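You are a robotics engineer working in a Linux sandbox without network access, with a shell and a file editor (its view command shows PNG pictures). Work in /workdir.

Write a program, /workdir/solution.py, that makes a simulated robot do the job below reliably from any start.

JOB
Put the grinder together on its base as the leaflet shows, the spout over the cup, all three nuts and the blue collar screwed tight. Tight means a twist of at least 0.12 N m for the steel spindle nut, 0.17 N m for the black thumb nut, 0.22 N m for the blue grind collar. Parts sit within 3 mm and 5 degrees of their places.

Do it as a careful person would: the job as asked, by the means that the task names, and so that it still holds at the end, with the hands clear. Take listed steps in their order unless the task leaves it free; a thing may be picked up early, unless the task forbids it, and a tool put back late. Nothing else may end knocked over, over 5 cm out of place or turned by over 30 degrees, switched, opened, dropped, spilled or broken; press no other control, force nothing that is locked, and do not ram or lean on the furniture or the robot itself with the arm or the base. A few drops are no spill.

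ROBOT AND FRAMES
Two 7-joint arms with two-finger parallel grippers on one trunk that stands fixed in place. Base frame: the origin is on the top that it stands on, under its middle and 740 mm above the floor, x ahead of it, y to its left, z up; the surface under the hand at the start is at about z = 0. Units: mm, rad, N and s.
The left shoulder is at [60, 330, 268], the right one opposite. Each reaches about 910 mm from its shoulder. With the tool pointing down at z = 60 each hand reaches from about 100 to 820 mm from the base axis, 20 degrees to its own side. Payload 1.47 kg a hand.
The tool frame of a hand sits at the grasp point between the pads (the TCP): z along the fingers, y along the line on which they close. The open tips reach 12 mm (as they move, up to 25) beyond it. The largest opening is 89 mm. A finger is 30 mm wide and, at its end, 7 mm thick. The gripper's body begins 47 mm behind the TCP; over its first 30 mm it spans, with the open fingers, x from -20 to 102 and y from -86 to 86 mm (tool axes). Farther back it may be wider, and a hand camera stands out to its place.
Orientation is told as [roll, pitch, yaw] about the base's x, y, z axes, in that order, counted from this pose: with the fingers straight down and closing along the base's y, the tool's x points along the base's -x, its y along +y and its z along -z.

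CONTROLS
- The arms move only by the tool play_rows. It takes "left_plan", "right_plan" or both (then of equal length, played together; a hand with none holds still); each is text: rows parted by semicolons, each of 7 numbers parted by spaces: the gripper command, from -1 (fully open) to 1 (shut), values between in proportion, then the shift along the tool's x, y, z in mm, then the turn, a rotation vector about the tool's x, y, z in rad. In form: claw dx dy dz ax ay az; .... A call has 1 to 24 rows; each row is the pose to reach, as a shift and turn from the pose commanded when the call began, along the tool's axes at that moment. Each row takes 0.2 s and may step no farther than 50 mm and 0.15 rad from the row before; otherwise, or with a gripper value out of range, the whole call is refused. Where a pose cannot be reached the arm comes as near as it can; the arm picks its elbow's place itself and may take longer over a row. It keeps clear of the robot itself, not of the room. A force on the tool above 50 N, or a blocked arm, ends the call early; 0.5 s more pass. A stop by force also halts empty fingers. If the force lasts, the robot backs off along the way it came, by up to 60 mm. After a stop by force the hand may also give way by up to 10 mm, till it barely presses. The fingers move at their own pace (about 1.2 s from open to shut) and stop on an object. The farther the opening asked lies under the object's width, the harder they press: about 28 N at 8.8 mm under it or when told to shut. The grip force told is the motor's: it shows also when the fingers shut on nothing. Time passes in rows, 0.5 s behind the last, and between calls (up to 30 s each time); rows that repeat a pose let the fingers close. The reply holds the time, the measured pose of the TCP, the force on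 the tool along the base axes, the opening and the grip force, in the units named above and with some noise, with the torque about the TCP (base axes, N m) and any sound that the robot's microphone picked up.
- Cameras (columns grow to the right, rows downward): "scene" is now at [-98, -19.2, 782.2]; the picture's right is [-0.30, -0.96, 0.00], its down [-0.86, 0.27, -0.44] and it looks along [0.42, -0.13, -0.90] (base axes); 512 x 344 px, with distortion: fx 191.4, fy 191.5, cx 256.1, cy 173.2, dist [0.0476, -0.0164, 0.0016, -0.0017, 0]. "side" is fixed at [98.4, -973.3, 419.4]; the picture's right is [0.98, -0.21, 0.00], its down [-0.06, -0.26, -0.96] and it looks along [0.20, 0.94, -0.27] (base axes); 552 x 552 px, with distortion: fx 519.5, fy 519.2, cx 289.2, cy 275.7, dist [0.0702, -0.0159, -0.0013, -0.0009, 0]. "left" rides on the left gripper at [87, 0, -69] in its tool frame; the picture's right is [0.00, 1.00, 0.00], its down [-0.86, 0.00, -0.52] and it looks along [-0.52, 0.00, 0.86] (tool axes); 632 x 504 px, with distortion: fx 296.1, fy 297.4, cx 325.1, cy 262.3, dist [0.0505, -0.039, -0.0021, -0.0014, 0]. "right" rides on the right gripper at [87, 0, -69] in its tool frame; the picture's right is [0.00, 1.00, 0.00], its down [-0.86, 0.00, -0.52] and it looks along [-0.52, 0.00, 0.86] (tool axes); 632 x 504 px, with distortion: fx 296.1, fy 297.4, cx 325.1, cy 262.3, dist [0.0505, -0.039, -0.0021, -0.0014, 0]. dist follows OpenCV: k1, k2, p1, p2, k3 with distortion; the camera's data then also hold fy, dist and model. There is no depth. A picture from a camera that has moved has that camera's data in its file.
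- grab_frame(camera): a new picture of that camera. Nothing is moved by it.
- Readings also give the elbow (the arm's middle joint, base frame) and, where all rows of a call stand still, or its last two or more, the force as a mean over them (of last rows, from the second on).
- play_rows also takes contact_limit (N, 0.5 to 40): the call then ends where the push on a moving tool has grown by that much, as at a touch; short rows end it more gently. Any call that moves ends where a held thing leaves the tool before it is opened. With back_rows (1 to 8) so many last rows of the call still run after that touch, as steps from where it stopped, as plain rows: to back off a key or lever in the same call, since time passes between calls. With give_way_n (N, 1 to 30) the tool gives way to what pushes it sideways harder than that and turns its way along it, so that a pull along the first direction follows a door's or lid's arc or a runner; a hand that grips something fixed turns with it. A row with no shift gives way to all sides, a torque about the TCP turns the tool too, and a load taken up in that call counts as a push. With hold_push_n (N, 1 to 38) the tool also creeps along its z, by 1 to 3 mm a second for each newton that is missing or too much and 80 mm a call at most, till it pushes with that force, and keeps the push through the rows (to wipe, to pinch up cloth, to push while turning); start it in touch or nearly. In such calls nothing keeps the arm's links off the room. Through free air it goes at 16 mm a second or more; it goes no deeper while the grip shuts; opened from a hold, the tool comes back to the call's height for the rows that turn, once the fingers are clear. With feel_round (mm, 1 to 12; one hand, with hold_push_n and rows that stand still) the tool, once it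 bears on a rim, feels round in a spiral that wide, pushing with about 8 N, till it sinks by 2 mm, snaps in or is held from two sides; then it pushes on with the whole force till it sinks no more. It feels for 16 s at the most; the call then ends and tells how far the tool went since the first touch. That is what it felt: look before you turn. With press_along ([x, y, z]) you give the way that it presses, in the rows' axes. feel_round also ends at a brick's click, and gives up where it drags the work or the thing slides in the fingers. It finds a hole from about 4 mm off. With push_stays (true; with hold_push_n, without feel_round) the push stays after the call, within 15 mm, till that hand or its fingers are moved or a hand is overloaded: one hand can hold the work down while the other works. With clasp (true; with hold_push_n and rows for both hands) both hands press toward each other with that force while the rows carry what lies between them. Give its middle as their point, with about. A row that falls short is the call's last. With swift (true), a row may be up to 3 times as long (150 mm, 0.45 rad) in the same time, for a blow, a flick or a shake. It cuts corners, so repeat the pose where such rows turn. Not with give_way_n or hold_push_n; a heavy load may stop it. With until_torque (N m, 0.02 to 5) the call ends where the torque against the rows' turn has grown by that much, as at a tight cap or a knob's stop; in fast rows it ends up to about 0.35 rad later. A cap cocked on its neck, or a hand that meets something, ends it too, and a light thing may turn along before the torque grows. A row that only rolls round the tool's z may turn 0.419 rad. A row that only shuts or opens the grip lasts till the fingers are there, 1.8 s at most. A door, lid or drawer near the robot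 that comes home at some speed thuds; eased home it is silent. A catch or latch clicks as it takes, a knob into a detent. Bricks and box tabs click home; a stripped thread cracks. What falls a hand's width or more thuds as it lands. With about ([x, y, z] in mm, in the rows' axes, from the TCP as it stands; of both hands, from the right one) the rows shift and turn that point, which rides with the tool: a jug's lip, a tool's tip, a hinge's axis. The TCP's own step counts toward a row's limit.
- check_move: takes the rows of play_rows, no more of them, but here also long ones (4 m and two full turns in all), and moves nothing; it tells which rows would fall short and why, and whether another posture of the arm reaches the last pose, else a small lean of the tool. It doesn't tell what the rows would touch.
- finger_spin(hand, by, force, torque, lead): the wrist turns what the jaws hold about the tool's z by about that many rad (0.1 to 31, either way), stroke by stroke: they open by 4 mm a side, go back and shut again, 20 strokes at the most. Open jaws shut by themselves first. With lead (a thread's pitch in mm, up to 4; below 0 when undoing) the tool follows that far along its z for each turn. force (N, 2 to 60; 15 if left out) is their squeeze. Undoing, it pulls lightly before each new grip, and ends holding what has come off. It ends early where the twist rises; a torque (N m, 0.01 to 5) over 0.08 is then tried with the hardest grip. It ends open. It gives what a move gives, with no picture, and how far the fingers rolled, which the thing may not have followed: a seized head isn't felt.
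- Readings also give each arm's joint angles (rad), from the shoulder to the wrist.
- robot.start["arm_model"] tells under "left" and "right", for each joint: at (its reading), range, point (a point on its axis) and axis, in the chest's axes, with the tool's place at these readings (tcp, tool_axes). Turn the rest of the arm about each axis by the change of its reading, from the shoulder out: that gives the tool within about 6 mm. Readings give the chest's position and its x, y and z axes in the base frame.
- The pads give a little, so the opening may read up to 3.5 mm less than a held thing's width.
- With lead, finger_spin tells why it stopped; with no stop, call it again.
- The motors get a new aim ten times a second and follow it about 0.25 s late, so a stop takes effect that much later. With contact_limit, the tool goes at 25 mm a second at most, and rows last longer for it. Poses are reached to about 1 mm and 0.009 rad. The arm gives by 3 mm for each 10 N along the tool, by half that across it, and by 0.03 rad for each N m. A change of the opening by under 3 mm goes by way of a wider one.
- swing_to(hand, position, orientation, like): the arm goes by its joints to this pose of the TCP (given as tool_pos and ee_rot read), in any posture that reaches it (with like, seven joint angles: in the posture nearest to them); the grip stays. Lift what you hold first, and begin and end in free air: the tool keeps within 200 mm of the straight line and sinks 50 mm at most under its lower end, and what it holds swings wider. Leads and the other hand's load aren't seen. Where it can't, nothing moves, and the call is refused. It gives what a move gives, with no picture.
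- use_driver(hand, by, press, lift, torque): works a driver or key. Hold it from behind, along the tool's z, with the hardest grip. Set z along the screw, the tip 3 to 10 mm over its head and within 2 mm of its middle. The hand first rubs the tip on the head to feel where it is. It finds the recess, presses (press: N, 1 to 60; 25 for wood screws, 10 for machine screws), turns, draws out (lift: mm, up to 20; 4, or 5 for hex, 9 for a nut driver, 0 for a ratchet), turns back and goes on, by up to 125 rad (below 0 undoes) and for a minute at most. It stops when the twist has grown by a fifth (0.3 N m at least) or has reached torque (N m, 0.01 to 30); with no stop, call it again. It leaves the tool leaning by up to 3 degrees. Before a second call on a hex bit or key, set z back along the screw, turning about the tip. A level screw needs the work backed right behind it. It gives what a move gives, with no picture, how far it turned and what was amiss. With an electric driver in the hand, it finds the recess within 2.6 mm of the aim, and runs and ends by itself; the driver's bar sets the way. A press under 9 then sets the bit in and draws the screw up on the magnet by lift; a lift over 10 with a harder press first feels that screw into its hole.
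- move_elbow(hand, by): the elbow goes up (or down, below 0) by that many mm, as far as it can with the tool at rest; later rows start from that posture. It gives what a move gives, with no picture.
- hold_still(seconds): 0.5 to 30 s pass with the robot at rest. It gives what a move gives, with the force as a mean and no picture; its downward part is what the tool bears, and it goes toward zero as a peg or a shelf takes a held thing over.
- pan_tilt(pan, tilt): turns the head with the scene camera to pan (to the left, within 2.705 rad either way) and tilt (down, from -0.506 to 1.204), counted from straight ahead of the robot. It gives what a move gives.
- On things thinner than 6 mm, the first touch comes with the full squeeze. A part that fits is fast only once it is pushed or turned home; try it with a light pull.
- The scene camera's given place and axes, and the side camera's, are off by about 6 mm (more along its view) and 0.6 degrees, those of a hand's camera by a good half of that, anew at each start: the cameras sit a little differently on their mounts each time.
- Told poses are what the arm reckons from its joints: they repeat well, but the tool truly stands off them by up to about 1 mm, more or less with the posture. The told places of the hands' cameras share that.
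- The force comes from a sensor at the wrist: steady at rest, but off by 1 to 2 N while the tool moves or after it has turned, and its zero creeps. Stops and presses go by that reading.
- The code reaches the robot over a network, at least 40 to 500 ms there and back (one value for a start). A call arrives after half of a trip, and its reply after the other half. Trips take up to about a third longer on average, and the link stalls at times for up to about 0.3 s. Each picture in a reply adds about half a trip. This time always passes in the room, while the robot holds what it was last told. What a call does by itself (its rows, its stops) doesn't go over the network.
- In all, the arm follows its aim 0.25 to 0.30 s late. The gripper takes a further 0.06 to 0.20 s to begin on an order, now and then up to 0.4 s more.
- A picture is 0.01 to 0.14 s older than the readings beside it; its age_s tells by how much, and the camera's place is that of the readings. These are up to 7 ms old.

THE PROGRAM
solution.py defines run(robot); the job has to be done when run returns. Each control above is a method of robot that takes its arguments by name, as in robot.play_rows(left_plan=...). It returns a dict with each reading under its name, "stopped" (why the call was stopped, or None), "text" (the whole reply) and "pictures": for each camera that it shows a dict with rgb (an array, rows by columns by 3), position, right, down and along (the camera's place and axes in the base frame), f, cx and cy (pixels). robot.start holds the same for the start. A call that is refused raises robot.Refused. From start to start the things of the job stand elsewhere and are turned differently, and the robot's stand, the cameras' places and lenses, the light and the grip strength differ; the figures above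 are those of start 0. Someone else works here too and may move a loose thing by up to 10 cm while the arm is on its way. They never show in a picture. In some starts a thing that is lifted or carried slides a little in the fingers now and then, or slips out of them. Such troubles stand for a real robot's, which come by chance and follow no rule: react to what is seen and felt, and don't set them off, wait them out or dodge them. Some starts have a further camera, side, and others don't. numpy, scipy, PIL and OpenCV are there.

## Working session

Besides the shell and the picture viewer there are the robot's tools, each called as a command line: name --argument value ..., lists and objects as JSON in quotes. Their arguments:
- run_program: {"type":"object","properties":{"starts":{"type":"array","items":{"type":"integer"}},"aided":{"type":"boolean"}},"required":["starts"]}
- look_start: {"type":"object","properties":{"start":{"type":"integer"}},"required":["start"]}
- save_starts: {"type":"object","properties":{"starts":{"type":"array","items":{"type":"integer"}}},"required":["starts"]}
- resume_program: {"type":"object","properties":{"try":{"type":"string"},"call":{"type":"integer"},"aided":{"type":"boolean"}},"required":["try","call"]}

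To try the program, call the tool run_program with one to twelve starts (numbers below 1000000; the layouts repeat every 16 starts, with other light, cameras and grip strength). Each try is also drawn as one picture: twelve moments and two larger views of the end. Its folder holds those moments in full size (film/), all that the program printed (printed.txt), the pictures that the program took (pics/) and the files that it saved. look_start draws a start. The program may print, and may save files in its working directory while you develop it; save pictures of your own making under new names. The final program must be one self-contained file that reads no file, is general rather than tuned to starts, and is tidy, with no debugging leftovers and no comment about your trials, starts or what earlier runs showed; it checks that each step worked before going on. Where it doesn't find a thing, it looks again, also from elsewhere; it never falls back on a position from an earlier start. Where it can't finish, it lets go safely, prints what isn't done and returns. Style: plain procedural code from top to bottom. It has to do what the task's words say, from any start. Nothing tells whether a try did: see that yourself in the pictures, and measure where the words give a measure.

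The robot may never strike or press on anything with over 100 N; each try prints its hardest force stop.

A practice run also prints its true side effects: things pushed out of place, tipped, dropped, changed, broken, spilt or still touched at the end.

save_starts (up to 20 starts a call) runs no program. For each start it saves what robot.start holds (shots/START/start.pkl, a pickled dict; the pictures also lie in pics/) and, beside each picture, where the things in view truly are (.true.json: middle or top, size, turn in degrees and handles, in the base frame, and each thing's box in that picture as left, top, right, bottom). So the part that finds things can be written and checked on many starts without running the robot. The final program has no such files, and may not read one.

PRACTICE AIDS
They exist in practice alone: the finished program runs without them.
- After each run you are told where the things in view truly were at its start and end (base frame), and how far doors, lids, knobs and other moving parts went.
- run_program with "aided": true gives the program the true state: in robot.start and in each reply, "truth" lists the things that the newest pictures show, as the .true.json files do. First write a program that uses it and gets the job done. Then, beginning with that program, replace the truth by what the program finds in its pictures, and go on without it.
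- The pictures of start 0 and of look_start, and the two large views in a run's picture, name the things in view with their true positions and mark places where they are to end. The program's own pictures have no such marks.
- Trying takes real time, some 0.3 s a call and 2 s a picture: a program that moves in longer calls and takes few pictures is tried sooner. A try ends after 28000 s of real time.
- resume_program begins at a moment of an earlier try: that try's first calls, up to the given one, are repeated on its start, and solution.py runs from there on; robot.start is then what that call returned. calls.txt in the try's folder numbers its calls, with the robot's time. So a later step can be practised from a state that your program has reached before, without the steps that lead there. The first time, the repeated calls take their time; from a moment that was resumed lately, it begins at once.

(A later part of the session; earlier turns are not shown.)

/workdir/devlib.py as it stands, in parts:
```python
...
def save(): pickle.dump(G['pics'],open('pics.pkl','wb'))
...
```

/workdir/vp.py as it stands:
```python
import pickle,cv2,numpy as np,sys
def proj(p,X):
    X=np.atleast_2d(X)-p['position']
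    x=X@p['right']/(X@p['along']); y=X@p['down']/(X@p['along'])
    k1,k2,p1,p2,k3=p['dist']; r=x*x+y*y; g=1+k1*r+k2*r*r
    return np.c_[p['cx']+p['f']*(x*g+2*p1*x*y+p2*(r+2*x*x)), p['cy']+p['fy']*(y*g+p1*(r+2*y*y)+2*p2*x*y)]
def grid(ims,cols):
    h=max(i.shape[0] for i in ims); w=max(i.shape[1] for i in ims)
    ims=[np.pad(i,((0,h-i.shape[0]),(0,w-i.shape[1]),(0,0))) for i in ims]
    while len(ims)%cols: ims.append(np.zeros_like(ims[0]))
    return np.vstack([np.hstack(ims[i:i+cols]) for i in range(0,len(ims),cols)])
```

```bash
cd /workdir; grep -m1 "^touch" runs/004*/printed.txt; grep "would fall" runs/004*/printed.txt; python3 - <<'E'
from vp import *
P=pickle.load(open('runs/004_start0/pics.pkl','rb'))
L=[cv2.resize(p['rgb'][::-1,::-1,::-1],None,fx=1.6,fy=1.6,interpolation=cv2.INTER_CUBIC) for t,p in P if t=='side']
L+=[cv2.resize(p['rgb'][::-1,::-1,::-1],None,fx=1.6,fy=1.6,interpolation=cv2.INTER_CUBIC) for t,p in P if t in('gap20','gap50')]
cv2.imwrite('v/a.png',grid(L,2))
E
```

```text
touch 88.8 tip=12.1 t=14.0 rt=12 p=[400.2, -450.7, 12.4] e=[-0.002, -0.004, -0.001] F=[0.0, -0.7, 1.0] T=[0.07, 0.01, 0.02] gap=88.8 gf=0.0 q=[1.412, -0.559, -1.881, 2.569, -1.005, 0.641, -2.761] stop=stopped in row 10 (right hand): the force on the tool changed by as much as was asked; the commanded pose now lies on the row's line, as far along as the tool got :: right joints allow a turn about the tool's z of: [6.283, -0.349] | stopped in row 10 (right hand): the force on the tool changed by as much as was asked; the commanded pose now lies on the row's line, as far along as the tool got []
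{'stopped': None, 'text': "right hand would fall short: row 2, 3, 4 (row 2: the arm would meet the robot's body; short by 293.0 mm and 0.0 rad; no clear posture reaches the last pose from here)", 'right hand would fall short': "row 2, 3, 4 (row 2: the arm would meet the robot's body; short by 293.0 mm and 0.0 rad; no clear posture reaches the last pose from here)", 'truth': [{'name': 'copper grounds cup', 'centre': [239.0, 116.0, 29.0], 'size': [52.0, 52.0, 58.0], 'yaw': 176.0, 'tilt': 0, 'foot_top_z': [0.0, 58.0]}, {'name': 'brass bush', 'centre': [524.0, -392.0, 4.0], 'size': [20.0, 20.0, 8.0], 'yaw': -79.0, 'tilt': 0, 'foot_top_z': [0.0, 8.0]}, {'name': 'white sweeper wheel', 'centre': [323.0, -269.0, 5.0], 'size': [46.0, 46.0, 10.0], 'yaw': -26.0, 'tilt': 0, 'foot_top_z': [0.0, 10.0]}, {'name': 'cone burr', 'centre': [190.0, -183.0, 9.0], 'size': [32.0, 32.0, 18.0], 'yaw': 165.0, 'tilt': 0, 'foot_top_z': [0.0, 18.0]}, {'name': 'green feed worm', 'centre': [316.0, -359.0, 6.0], 'size': [21.0, 21.0, 12.0], 'yaw': -177.0, 'tilt': 0, 'foot_top_z': [0.0, 12.0]}, {'name': 'burr housing', 'centre': [413.0, 71.0, 28.0], 'size': [158.0, 102.0, 56.0], 'yaw': 13.0, 'tilt': 0, 'foot_top_z': [0.0, 56.0]}, {'name': 'grey ring burr', 'centre': [302.0, 196.0, 19.0], 'size': [57.0, 57.0, 38.0], 'yaw': 14.0, 'tilt': 0, 'foot_top_z': [0.0, 38.0]}, {'name': 'red throat seal', 'centre': [141.0, -52.0, 8.0], 'size': [49.0, 49.0, 16.0], 'yaw': 122.0, 'tilt': 0, 'foot_top_z': [0.0, 16.0]}, {'name': 'clear bean hopper', 'centre': [226.0, -349.0, 34.0], 'size': [58.0, 58.0, 68.0], 'yaw': 78.0, 'tilt': 0, 'foot_top_z': [0.0, 68.0]}, {'name': 'yellow finger guard', 'centre': [163.0, 180.0, 13.0], 'size': [50.0, 50.0, 25.0], 'yaw': -107.0, 'tilt': 0, 'foot_top_z': [0.0, 25.0]}, {'name': 'black hopper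 lid', 'centre': [32.0, -178.0, 13.0], 'size': [58.0, 58.0, 25.0], 'yaw': 30.0, 'tilt': 0, 'foot_top_z': [0.0, 25.0]}, {'name': 'steel spindle nut', 'centre': [383.0, -266.0, 7.0], 'size': [21.0, 21.0, 13.0], 'yaw': 75.0, 'tilt': 0, 'foot_top_z': [0.0, 13.0]}, {'name': 'black thumb nut', 'centre': [271.0, 277.0, 8.0], 'size': [24.0, 24.0, 15.0], 'yaw': -4.0, 'tilt': 0, 'foot_top_z': [0.0, 15.0]}, {'name': 'black thumb nut', 'centre': [126.0, -168.0, 8.0], 'size': [24.0, 24.0, 15.0], 'yaw': 91.0, 'tilt': 0, 'foot_top_z': [0.0, 15.0]}, {'name': 'blue grind collar', 'centre': [471.0, -83.0, 16.0], 'size': [68.0, 68.0, 32.0], 'yaw': 82.0, 'tilt': 0, 'foot_top_z': [0.0, 32.0]}, {'name': 'grinder base', 'centre': [315.0, -100.0, 72.0], 'size': [170.0, 170.0, 143.0], 'yaw': -90.0, 'tilt': 0, 'foot_top_z': [0.0, 143.0]}]}
```

View /workdir/v/a.png

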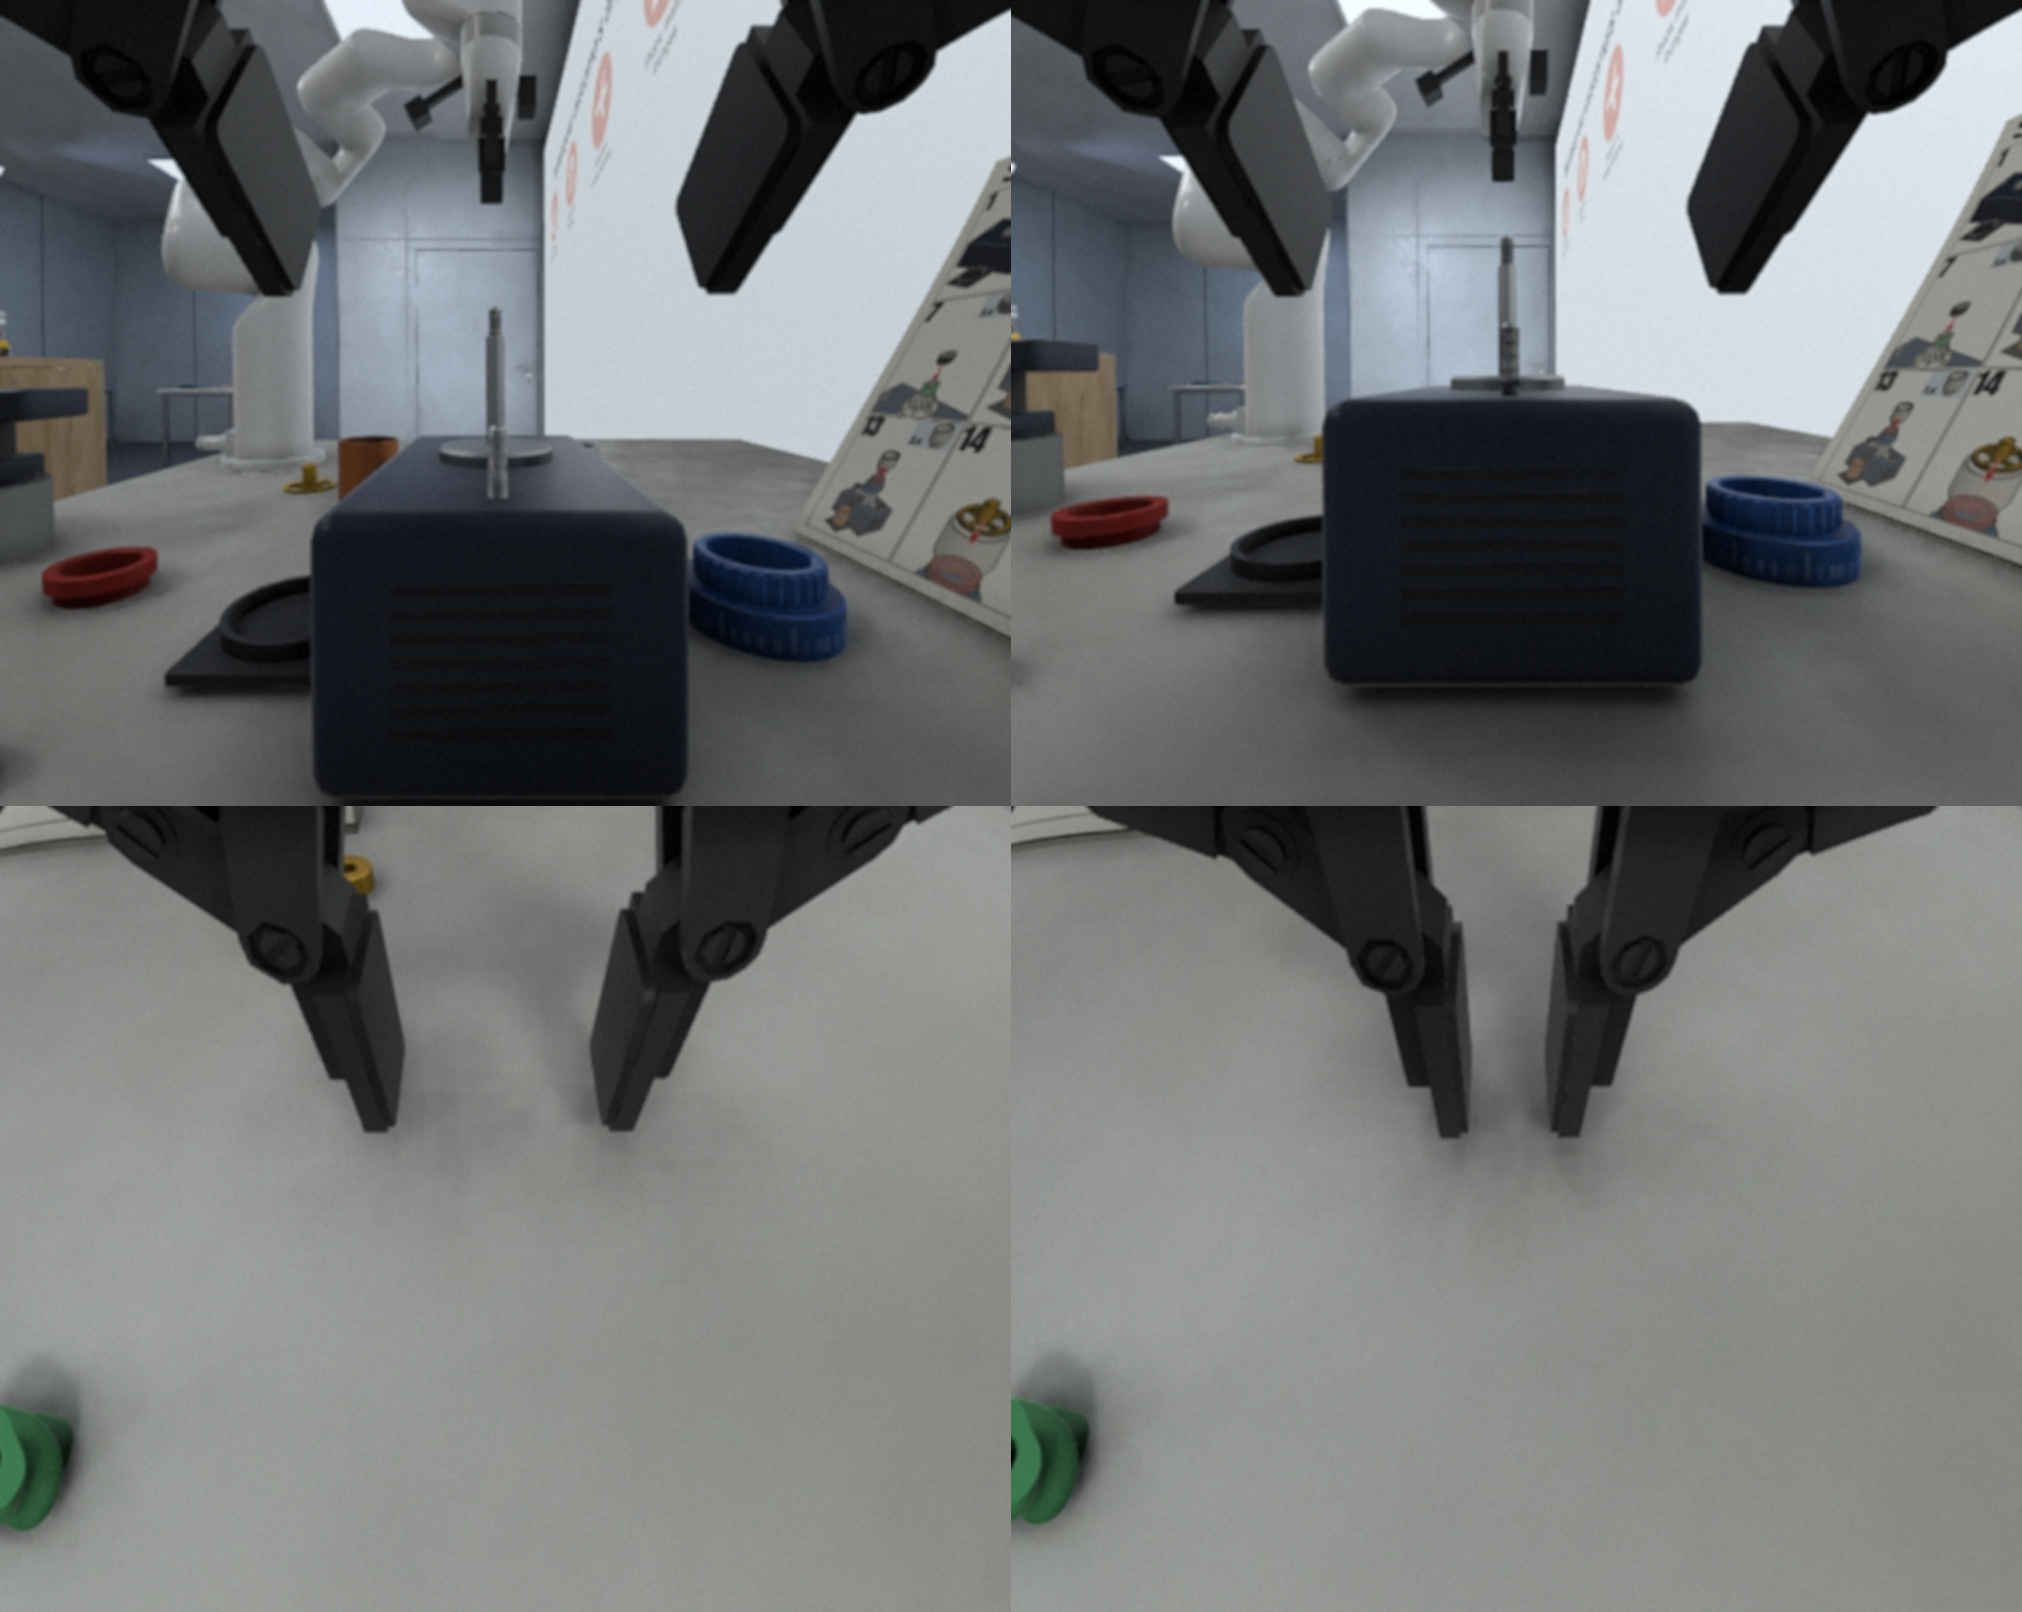

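```bash
cd /workdir; cat > ba.py <<'E'
from vp import *
from scipy.spatial.transform import Rotation as Rot
from scipy.optimize import least_squares
np.set_printoptions(precision=3,suppress=True,linewidth=200)
def K(p): return np.array([[p['f'],0,p['cx']],[0,p['fy'],p['cy']],[0,0,1]])
def und(p,u): return cv2.undistortPointsIter(np.asarray(u,np.float64).reshape(-1,1,2),K(p),p['dist'],None,None,(3,30,1e-8)).reshape(-1,2)
def Rc(p):
    R=np.c_[p['right'],p['down'],p['along']]
    return Rot.from_matrix(R).as_matrix()
def fix(p,m):
    R=Rc(p); q=dict(p); q['position']=p['position']+R@m[:3]; R=R@Rot.from_rotvec(m[3:6]).as_matrix()
    q['right'],q['down'],q['along']=R.T; return q
def matches(P,pairs):
    sift=cv2.SIFT_create(contrastThreshold=0.01,enable_precise_upscale=True)
    F=[]
    for p in P:
        g=cv2.cvtColor(p['rgb'],cv2.COLOR_RGB2GRAY)
        mask=np.full(g.shape,255,np.uint8); mask[310:,:215]=0; mask[310:,425:]=0; mask[480:]=0
        k,d=sift.detectAndCompute(g,mask); F.append((np.array([x.pt for x in k]),d))
    M=[]
    for i,j in pairs:
        mm=cv2.BFMatcher().knnMatch(F[i][1],F[j][1],k=2)
        mm=[a for a,b in mm if a.distance<0.75*b.distance]
        if not mm: continue
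        a=np.c_[und(P[i],F[i][0][[m.queryIdx for m in mm]]),np.ones(len(mm))]; b=np.c_[und(P[j],F[j][0][[m.trainIdx for m in mm]]),np.ones(len(mm))]
        M.append((i,j,a,b))
    return M
def epi(P,M,ms):
    out=[]
    for i,j,a,b in M:
        p,q=fix(P[i],ms[i]),fix(P[j],ms[j])
        A=a@Rc(p).T; B=b@Rc(q).T; t=q['position']-p['position']
        n1=np.cross(t,A); n2=np.cross(t,B)
        e=(n1*B).sum(1)/np.sqrt(((n1@Rc(q))[:,:2]**2).sum(1)+((n2@Rc(p))[:,:2]**2).sum(1))
        out.append(e*296)
    return out
if __name__=='__main__':
    P=[p for t,p in pickle.load(open('runs/004_start0/pics.pkl','rb')) if t=='cal']
    n=len(P)
    M=matches(P,[(i,j) for i in range(n) for j in range(i)])
    e=epi(P,M,[np.zeros(6)]*n)
    M=[(i,j,a[abs(x)<6],b[abs(x)<6]) for (i,j,a,b),x in zip(M,e) if (abs(x)<6).sum()>8]
    print(len(M),sum(len(m[2]) for m in M))
    r=least_squares(lambda m:np.r_[np.concatenate(epi(P,M,[m]*n)),m[:3]/30],np.zeros(6),loss='cauchy',f_scale=0.3,x_scale=[1,1,1,.003,.003,.003])
    print(r.x,np.median(abs(r.fun)),np.sqrt(np.diag(np.linalg.inv(r.jac.T@r.jac)))*.4)
    m0=r.x
    def f(x):
        d=x[6:].reshape(n,6)
        return np.r_[np.concatenate(epi(P,M,x[:6]+d)),(d/np.array([1,1,1,.003,.003,.003])).ravel()*.3,x[:3]/30]
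    r=least_squares(f,np.r_[m0,np.zeros(6*n)],loss='cauchy',f_scale=0.3,x_scale=[1,1,1,.003,.003,.003]*(n+1),max_nfev=20)
    print(r.x[:6],np.median(abs(r.fun))); print(r.x[6:].reshape(n,6)*[1,1,1,1e3,1e3,1e3])
E
python3 ba.py
```

```text
71 2994
[ 2.323  1.887 -2.65  -0.002  0.     0.005] 0.3672262516341735 [1.676 2.72  4.513 0.    0.01  0.017]
[-0.186  0.557 -0.652 -0.002  0.013 -0.015] 0.29644592234748857
[[ 0.912  0.255  0.221  0.443 -1.153  0.489]
 [-0.502 -0.506  0.548 -0.786  1.854  0.171]
 [-0.1    0.131  0.017 -0.379  0.302 -0.795]
 [-0.198 -0.323 -0.505 -1.912 -0.312  0.316]
 [-0.768  0.529 -0.727  0.231  1.916  1.84 ]
 [ 0.294 -0.344 -0.063 -0.168 -1.181 -0.125]
 [ 0.442 -0.734 -0.049 -1.719 -0.882 -0.235]
 [ 0.735  0.26   0.16   0.979 -0.833 -0.129]
 [-0.149  0.716 -0.027  2.006  0.641 -1.575]
 [ 0.062  0.749 -0.06   1.292 -0.502 -1.814]
 [-0.148  0.444 -0.378  1.516  0.59   1.15 ]
 [-0.669 -0.962  0.547 -2.775  1.505  0.051]
 [ 0.598 -0.24   0.181  0.54  -1.102  0.445]
 [-0.204 -0.137 -0.003 -0.333 -0.004  0.008]]
```

```bash
cd /workdir; cat > ef.py <<'E'
from ba import *
def project(p,X):
    X=X-p['position']; d=X@p['along']
    x=X@p['right']/d; y=X@p['down']/d
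    k1,k2,p1,p2,k3=p['dist']; r=x*x+y*y; g=1+k1*r+k2*r*r
    return np.stack([p['cx']+p['f']*(x*g+2*p1*x*y+p2*(r+2*x*x)), p['cy']+p['fy']*(y*g+p1*(r+2*y*y)+2*p2*x*y)],-1)
def sample(img,u):
    u=u.astype(np.float32)
    return cv2.remap(img,u[...,0],u[...,1],cv2.INTER_CUBIC,borderMode=cv2.BORDER_REPLICATE)
def search(p,X,T,rng):
    u=project(p,X); t=project(p,X+T*.1)-u; t/=np.linalg.norm(t,axis=1)[:,None]; n=np.c_[-t[:,1],t[:,0]]
    s=np.arange(-rng-1,rng+1.01,.25)
    img=p['rgb'].astype(np.float32)
    v=sum(sample(img,u[:,None]+s[None,:,None]*n[:,None]+k*t[:,None]) for k in(-1,0,1))/3
    g=np.linalg.norm(v[:,4:]-v[:,:-4],axis=2); s=s[2:-2]
    i=np.clip(g.argmax(1),1,len(s)-2); a=np.arange(len(i))
    d=(g[a,i-1]-g[a,i+1])/(2*(g[a,i-1]-2*g[a,i]+g[a,i+1])-1e-6)
    off=s[i]+np.clip(d,-1,1)*.25
    ok=(g[a,i]>8)&(abs(off)<rng)&(u[:,0]>3)&(u[:,0]<628)&(u[:,1]>3)&(u[:,1]<500)
    return u+n*off[:,None],n,ok
def circ(c,r,z,a): return np.c_[c[0]+r*np.cos(a),c[1]+r*np.sin(a),z+0*a],np.c_[-np.sin(a),np.cos(a),0*a]
def cylsil(c,r,z0,z1,eye,n=8):
    d=eye[:2]-c; ph=np.arctan2(d[1],d[0]); w=np.arccos(r/max(np.linalg.norm(d),r+.01))
    zs=np.linspace(z0,z1,n)
    X=np.vstack([np.c_[np.tile(c+r*np.array([np.cos(ph+s*w),np.sin(ph+s*w)]),(n,1)),zs] for s in(1,-1)])
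    return X,np.tile([0,0,1.],(2*n,1))
def draw(p,Xs,sc=3,col=(0,255,255),im=None):
    if im is None: im=cv2.resize(p['rgb'][...,::-1],None,fx=sc,fy=sc,interpolation=cv2.INTER_CUBIC)
    for u in project(p,Xs): cv2.circle(im,tuple(np.round((u+.5)*sc-.5).astype(int).tolist()),1,col,-1)
    return im
E
cat > fitbase.py <<'E'
from ef import *
P=[p for t,p in pickle.load(open('runs/004_start0/pics.pkl','rb')) if t in('cal','side')]+[p for t,p in pickle.load(open('runs/003_start0/pics.pkl','rb')) if t=='base']
names='x y yaw rf zf zt sy zs rs rsp hx hy rho zsp'.split()
x0=np.array([0,0,0,0,0,0, 350,-100,0,23.5,83,80,66,100,3,4,50,85,4,143.])
def model(x,p):
    cx,cy,yaw,rf,zf,zt,sy,zs,rs,rsp,hx,hy,rho,zsp=x[6:]
    R=Rot.from_euler('z',yaw).as_matrix(); o=np.array([cx,cy,0]); eye=R.T@(p['position']-o)
    E=[]; ph=np.arctan2(eye[1],eye[0]); a=np.linspace(-1.1,1.1,24)
    E.append(circ((0,0),rf,zf,ph+np.pi+a*1.3)); E.append(circ((0,0),rf,zt,ph+a*.8))
    for s in(1,-1):
        c=np.array([0,s*sy]); E.append(cylsil(c,rs,zt+4,zs-4,eye))
        d=eye[:2]-c; E.append(circ(c,rs,zs,np.arctan2(d[1],d[0])+np.pi+np.linspace(-.5,.5,4)))
    E.append(cylsil(np.zeros(2),rsp,zf+20,125,eye))
    E.append(circ((0,0),3,zsp,ph+np.pi+np.linspace(-.5,.5,4)))
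    for ax,h,l in((0,hx,hy),(1,hy,hx)):
        for s in(1,-1):
            e=np.array([s*eye[ax]-(h-rho),eye[2]-(zt-rho)]); an=np.arctan2(e[1],e[0])-np.arccos(rho/np.linalg.norm(e))
            X=np.zeros((16,3)); X[:,1-ax]=np.linspace(-l+10,l-10,16); X[:,ax]=s*(h-rho+rho*np.cos(an)); X[:,2]=zt-rho+rho*np.sin(an)
            if an<0.0: X[:,2]=1e4
            T=np.zeros((16,3)); T[:,1-ax]=1; E.append((X,T))
    X=np.vstack([e[0] for e in E]); T=np.vstack([e[1] for e in E])
    return X@R.T+o,T@R.T
x=x0.copy()
for rng in(10,6,4,3,2,2):
    obs=[]
    for p in P:
        q=fix(p,x[:6]); X,T=model(x,q); u,n,ok=search(q,X,T,rng); ok&=X[:,2]<1e3; obs.append((u,n,ok))
    def res(x,split=False):
        out=[]
        for p,(u,n,ok) in zip(P,obs):
            q=fix(p,x[:6]); X,T=model(x,q); X[:,2]=np.minimum(X[:,2],200); out.append(((project(q,X)-u)*n).sum(1)[ok])
        return out if split else np.r_[np.concatenate(out),(x-x0)/np.r_[3,3,3,.006,.006,.006,5,5,.1,[3]*11]*.5]
    r=least_squares(res,x,loss='cauchy',f_scale=rng/5,x_scale='jac',max_nfev=15); x=r.x
    print(np.median(abs(r.fun)),x[:6],dict(zip(names,x[6:].round(2).tolist())))
for p,(u,n,ok) in zip(P,obs):
    q=fix(p,x[:6]); X,T=model(x,q)
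    r=least_squares(lambda d:((project(q,X+d)-u)*n).sum(1)[ok],np.zeros(3),loss='cauchy',f_scale=.3); print(r.x,np.median(abs(r.fun)),ok.sum())
ims=[]
for p in (P[8],P[14],P[15],P[19]):
    q=fix(p,x[:6]); ims.append(draw(q,model(x,q)[0],2)[100:900,250:1100])
cv2.imwrite('v/a.png',grid(ims,2)); np.save('mount0r.npy',x[:6])
E
python3 fitbase.py
```

```text
0.5553301690353856 [ 1.323  0.153 -0.462 -0.004  0.004  0.004] {'x': 350.05, 'y': -101.42, 'yaw': 0.0, 'rf': 24.29, 'zf': 83.42, 'zt': 82.68, 'sy': 65.95, 'zs': 97.41, 'rs': 2.87, 'rsp': 3.4, 'hx': 49.43, 'hy': 84.64, 'rho': 12.96, 'zsp': 142.52}
0.3793385732557396 [ 1.58   0.122 -0.909 -0.005  0.003  0.004] {'x': 350.05, 'y': -101.48, 'yaw': 0.0, 'rf': 24.36, 'zf': 83.86, 'zt': 82.78, 'sy': 65.91, 'zs': 98.7, 'rs': 3.13, 'rsp': 3.69, 'hx': 49.32, 'hy': 84.49, 'rho': 12.2, 'zsp': 143.32}
0.3419267458673668 [ 1.562  0.058 -0.896 -0.005  0.003  0.003] {'x': 350.05, 'y': -101.5, 'yaw': 0.0, 'rf': 24.43, 'zf': 83.62, 'zt': 82.86, 'sy': 65.9, 'zs': 98.66, 'rs': 3.16, 'rsp': 3.78, 'hx': 49.37, 'hy': 84.55, 'rho': 12.48, 'zsp': 143.18}
0.321629970918933 [ 1.563  0.024 -0.877 -0.005  0.003  0.003] {'x': 350.05, 'y': -101.51, 'yaw': 0.0, 'rf': 24.46, 'zf': 83.51, 'zt': 82.87, 'sy': 65.88, 'zs': 98.71, 'rs': 3.17, 'rsp': 3.83, 'hx': 49.39, 'hy': 84.56, 'rho': 12.58, 'zsp': 143.11}
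0.29541719519876763 [ 1.573  0.034 -0.91  -0.005  0.003  0.003] {'x': 350.05, 'y': -101.53, 'yaw': 0.0, 'rf': 24.49, 'zf': 83.46, 'zt': 82.9, 'sy': 65.88, 'zs': 98.84, 'rs': 3.18, 'rsp': 3.88, 'hx': 49.39, 'hy': 84.57, 'rho': 12.57, 'zsp': 143.09}
0.30212930559385526 [ 1.562  0.038 -0.933 -0.005  0.003  0.004] {'x': 350.05, 'y': -101.53, 'yaw': 0.0, 'rf': 24.48, 'zf': 83.52, 'zt': 82.91, 'sy': 65.87, 'zs': 98.9, 'rs': 3.18, 'rsp': 3.88, 'hx': 49.38, 'hy': 84.56, 'rho': 12.52, 'zsp': 143.13}
[ 0.09   0.007 -0.336] 0.2542741160275434 151
[-0.019 -0.279 -0.298] 0.21609113300069202 154
[0.011 0.295 0.37 ] 0.20420387859233763 134
[ 0.15  -0.205 -0.245] 0.2319648693104595 152
[ 0.1   -0.013  0.285] 0.11126840545315184 147
[-0.192  0.188 -0.333] 0.2087948586204446 152
[-0.148  0.166 -0.248] 0.30922937141437246 136
[ 0.043 -0.162  0.176] 0.2290584034229362 149
[-0.135 -0.042 -0.089] 0.2215585435461459 150
[-0.118  0.222  0.061] 0.23169264704928882 138
[ 0.07   0.039 -0.167] 0.14855883409630902 143
[ 0.104 -0.154  0.086] 0.16740321858398957 150
[ 0.039 -0.018 -0.038] 0.22573831080053275 147
[-0.107 -0.176  0.076] 0.27191530256064234 143
[ 0.021  0.95  -0.194] 0.485952730118677 92
[-0.274  0.263  0.297] 0.572561666461078 103
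[0.266 0.12  0.376] 0.20398814078510108 146
[ 0.067 -0.001  0.569] 0.22215380616883262 143
[ 0.048 -0.043 -0.092] 0.23330181687673196 157
[-0.595  0.112  0.535] 0.26147323448333715 130
[0.013 0.104 0.352] 0.2743480248614411 148/workdir/fitbase.py:17: RuntimeWarning: invalid value encountered in arccos
  e=np.array([s*eye[ax]-(h-rho),eye[2]-(zt-rho)]); an=np.arctan2(e[1],e[0])-np.arccos(rho/np.linalg.norm(e))
Traceback (most recent call last):
  File "/workdir/fitbase.py", line 40, in <module>
    q=fix(p,x[:6]); ims.append(draw(q,model(x,q)[0],2)[100:900,250:1100])
                               ~~~~^^^^^^^^^^^^^^^^^^^
  File "/workdir/ef.py", line 29, in draw
    for u in project(p,Xs): cv2.circle(im,tuple(np.round((u+.5)*sc-.5).astype(int).tolist()),1,col,-1)
                            ~~~~~~~~~~^^^^^^^^^^^^^^^^^^^^^^^^^^^^^^^^^^^^^^^^^^^^^^^^^^^^^^^^^^^^^^^^
cv2.error: OpenCV(4.12.0) :-1: error: (-5:Bad argument) in function 'circle'
> Overload resolution failed:
>  - Can't parse 'center'. Sequence item with index 0 has a wrong type
>  - Can't parse 'center'. Sequence item with index 0 has a wrong type
```

View /workdir/v/a.png

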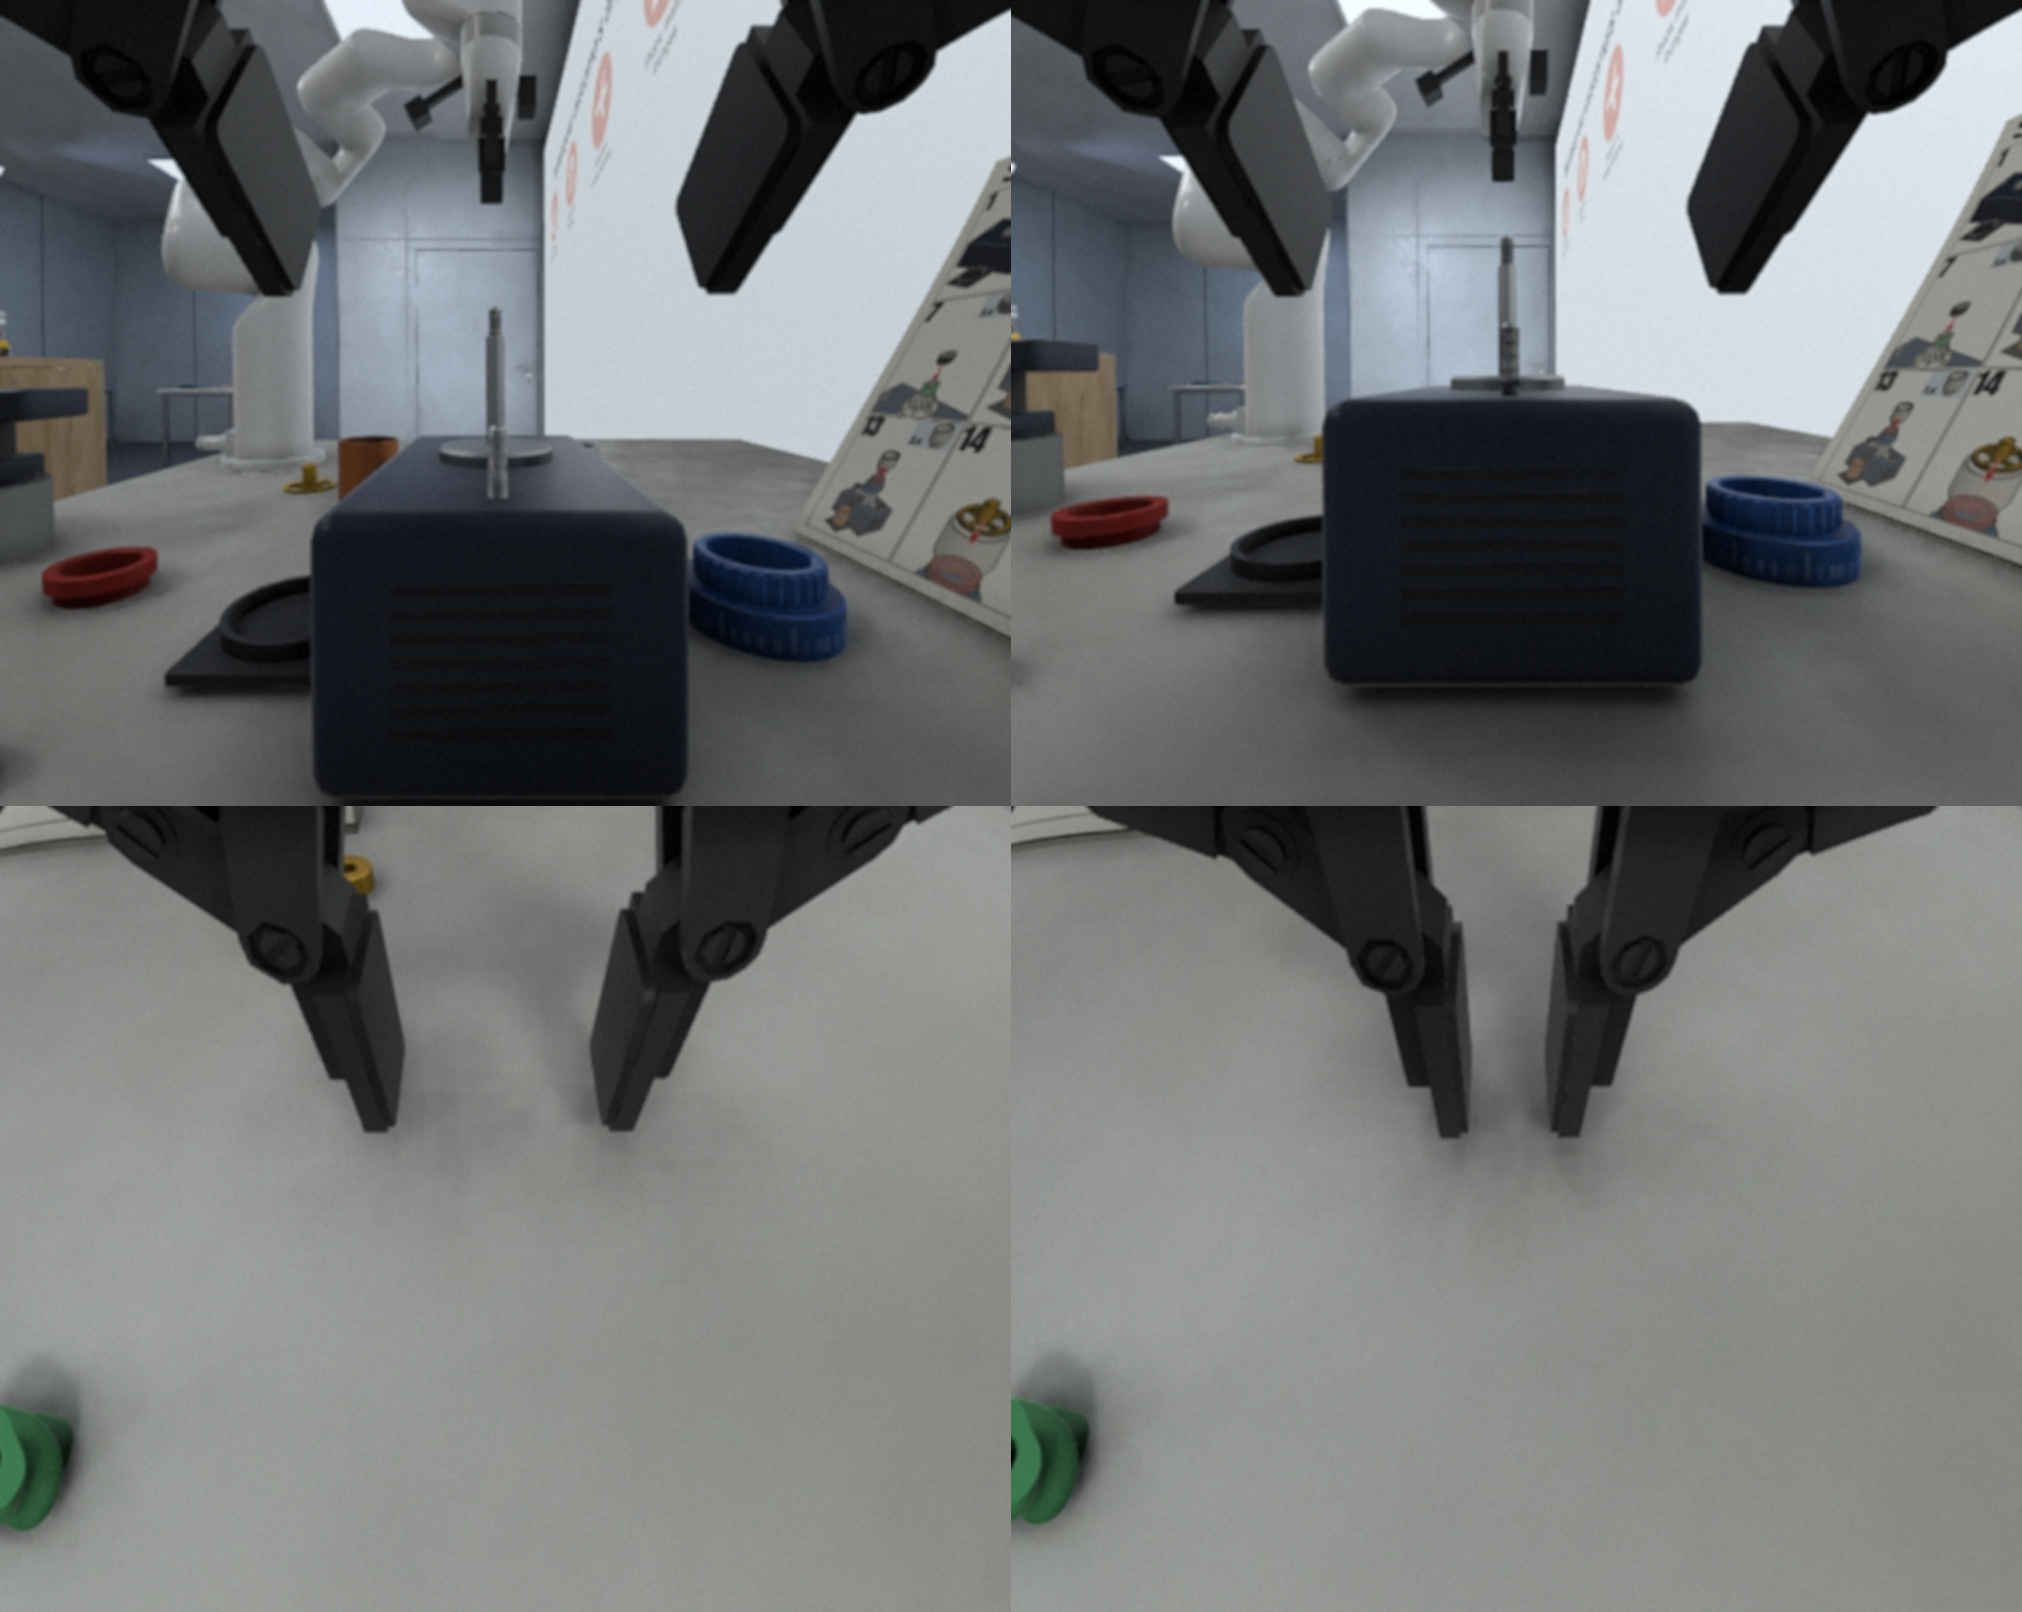

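```bash
cd /workdir; python3 - <<'E'
import re
s=open('fitbase.py').read()
s=s.replace("names='x y yaw rf zf zt sy zs rs rsp hx hy rho zsp'","names='x y yaw rf zf zt sy zs rs rsp hx hy rho zsp tx tw tz'")
s=s.replace("x0=np.array([0,0,0,0,0,0, 350,-100,0,23.5,83,80,66,100,3,4,50,85,4,143.])","x0=np.array([1.5,0,-.9,-.005,.003,.004, 350,-101.5,0,24,83,80,66,100,3,4,50,85,4,143.,-120,35,4])")
s=s.replace("rho,zsp=x[6:]","rho,zsp,tx,tw,tz=x[6:]")
s=s.replace("an=np.arctan2(e[1],e[0])-np.arccos(rho/np.linalg.norm(e))","an=np.arctan2(e[1],e[0]); w=np.arccos(min(1,rho/np.linalg.norm(e))); an=an-w if e[0]<0 else an+w")
s=s.replace("if an<0.0: X","if an<0.0 or an>1.57: X")
s=s.replace("    X=np.vstack([e[0] for e in E])","""    for s in(1,-1): E.append((np.c_[np.linspace(tx+3,tx+25,8),np.full(8,s*tw),np.full(8,tz if s*eye[1]<tw else 0)],np.tile([1.,0,0],(8,1))))
    E.append((np.c_[np.full(10,tx),np.linspace(-30,30,10),np.full(10,tz if eye[0]>tx else 0)],np.tile([0,1.,0],(10,1))))
    X=np.vstack([e[0] for e in E])""")
s=s.replace("[3]*11","[3,3,1,3,3,3,3,3,3,1,3,3,3,3]").replace("for rng in(10,6,4,3,2,2)","for rng in(4,3,2,2,1.5)")
s=s.replace("ims.append(draw(q,model(x,q)[0],2)[100:900,250:1100])","X=model(x,q)[0]; ims.append(draw(q,X[X[:,2]<1e3],2)[0:700,250:1100])").replace("(P[8],P[14],P[15],P[19])","(P[7],P[14])")
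open('fitbase.py','w').write(s)
E
python3 fitbase.py | tail -23
```

```text
0.2886279226656273 [ 1.57  -1.5    1.383 -0.005  0.003  0.002] {'x': 350.05, 'y': -101.54, 'yaw': 0.0, 'rf': 23.8, 'zf': 81.91, 'zt': 77.55, 'sy': 65.89, 'zs': 95.85, 'rs': 3.2, 'rsp': 3.84, 'hx': 49.22, 'hy': 84.46, 'rho': 8.6, 'zsp': 140.25, 'tx': -119.23, 'tw': 35.35, 'tz': 6.97}
0.26467006313794583 [ 1.588 -1.594  1.553 -0.005  0.003  0.002] {'x': 350.05, 'y': -101.54, 'yaw': 0.0, 'rf': 23.83, 'zf': 81.66, 'zt': 77.47, 'sy': 65.86, 'zs': 95.74, 'rs': 3.21, 'rsp': 3.9, 'hx': 49.18, 'hy': 84.48, 'rho': 8.78, 'zsp': 140.05, 'tx': -119.23, 'tw': 35.36, 'tz': 6.77}
[-0.097 -0.013  0.033] 0.19019853480824855 162
[-0.028 -0.281 -0.287] 0.21029119990242384 174
[-0.055  0.207  0.067] 0.24972592852641165 155
[ 0.166 -0.118 -0.197] 0.19594834561889227 173
[0.145 0.009 0.208] 0.13555534411499204 172
[-0.111  0.081 -0.069] 0.22944791118018948 174
[-0.129  0.132 -0.152] 0.25142121176290444 158
[-0.036 -0.129  0.262] 0.24728813907736846 165
[-0.174 -0.018  0.022] 0.20135175230140592 169
[-0.144 -0.142 -0.448] 0.2221020589375476 158
[ 0.08   0.043 -0.122] 0.15456074687409155 164
[ 0.087 -0.129  0.04 ] 0.19662129355050117 166
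[ 0.049 -0.029  0.032] 0.24172247768751653 170
[-0.097 -0.077 -0.088] 0.3217923876164911 167
[-0.035  0.568 -0.158] 0.37468674028242566 126
[-0.352  1.08   0.007] 0.19187877287383637 124
[0.207 0.154 0.364] 0.22089792764973593 165
[0.117 0.341 0.016] 0.28789062877169896 167
[-0.001  0.169  0.193] 0.24253325709910506 160
[ 0.688  0.091 -0.023] 0.31195744550072746 103
[-0.018  0.038  0.055] 0.22065098326561444 124
```

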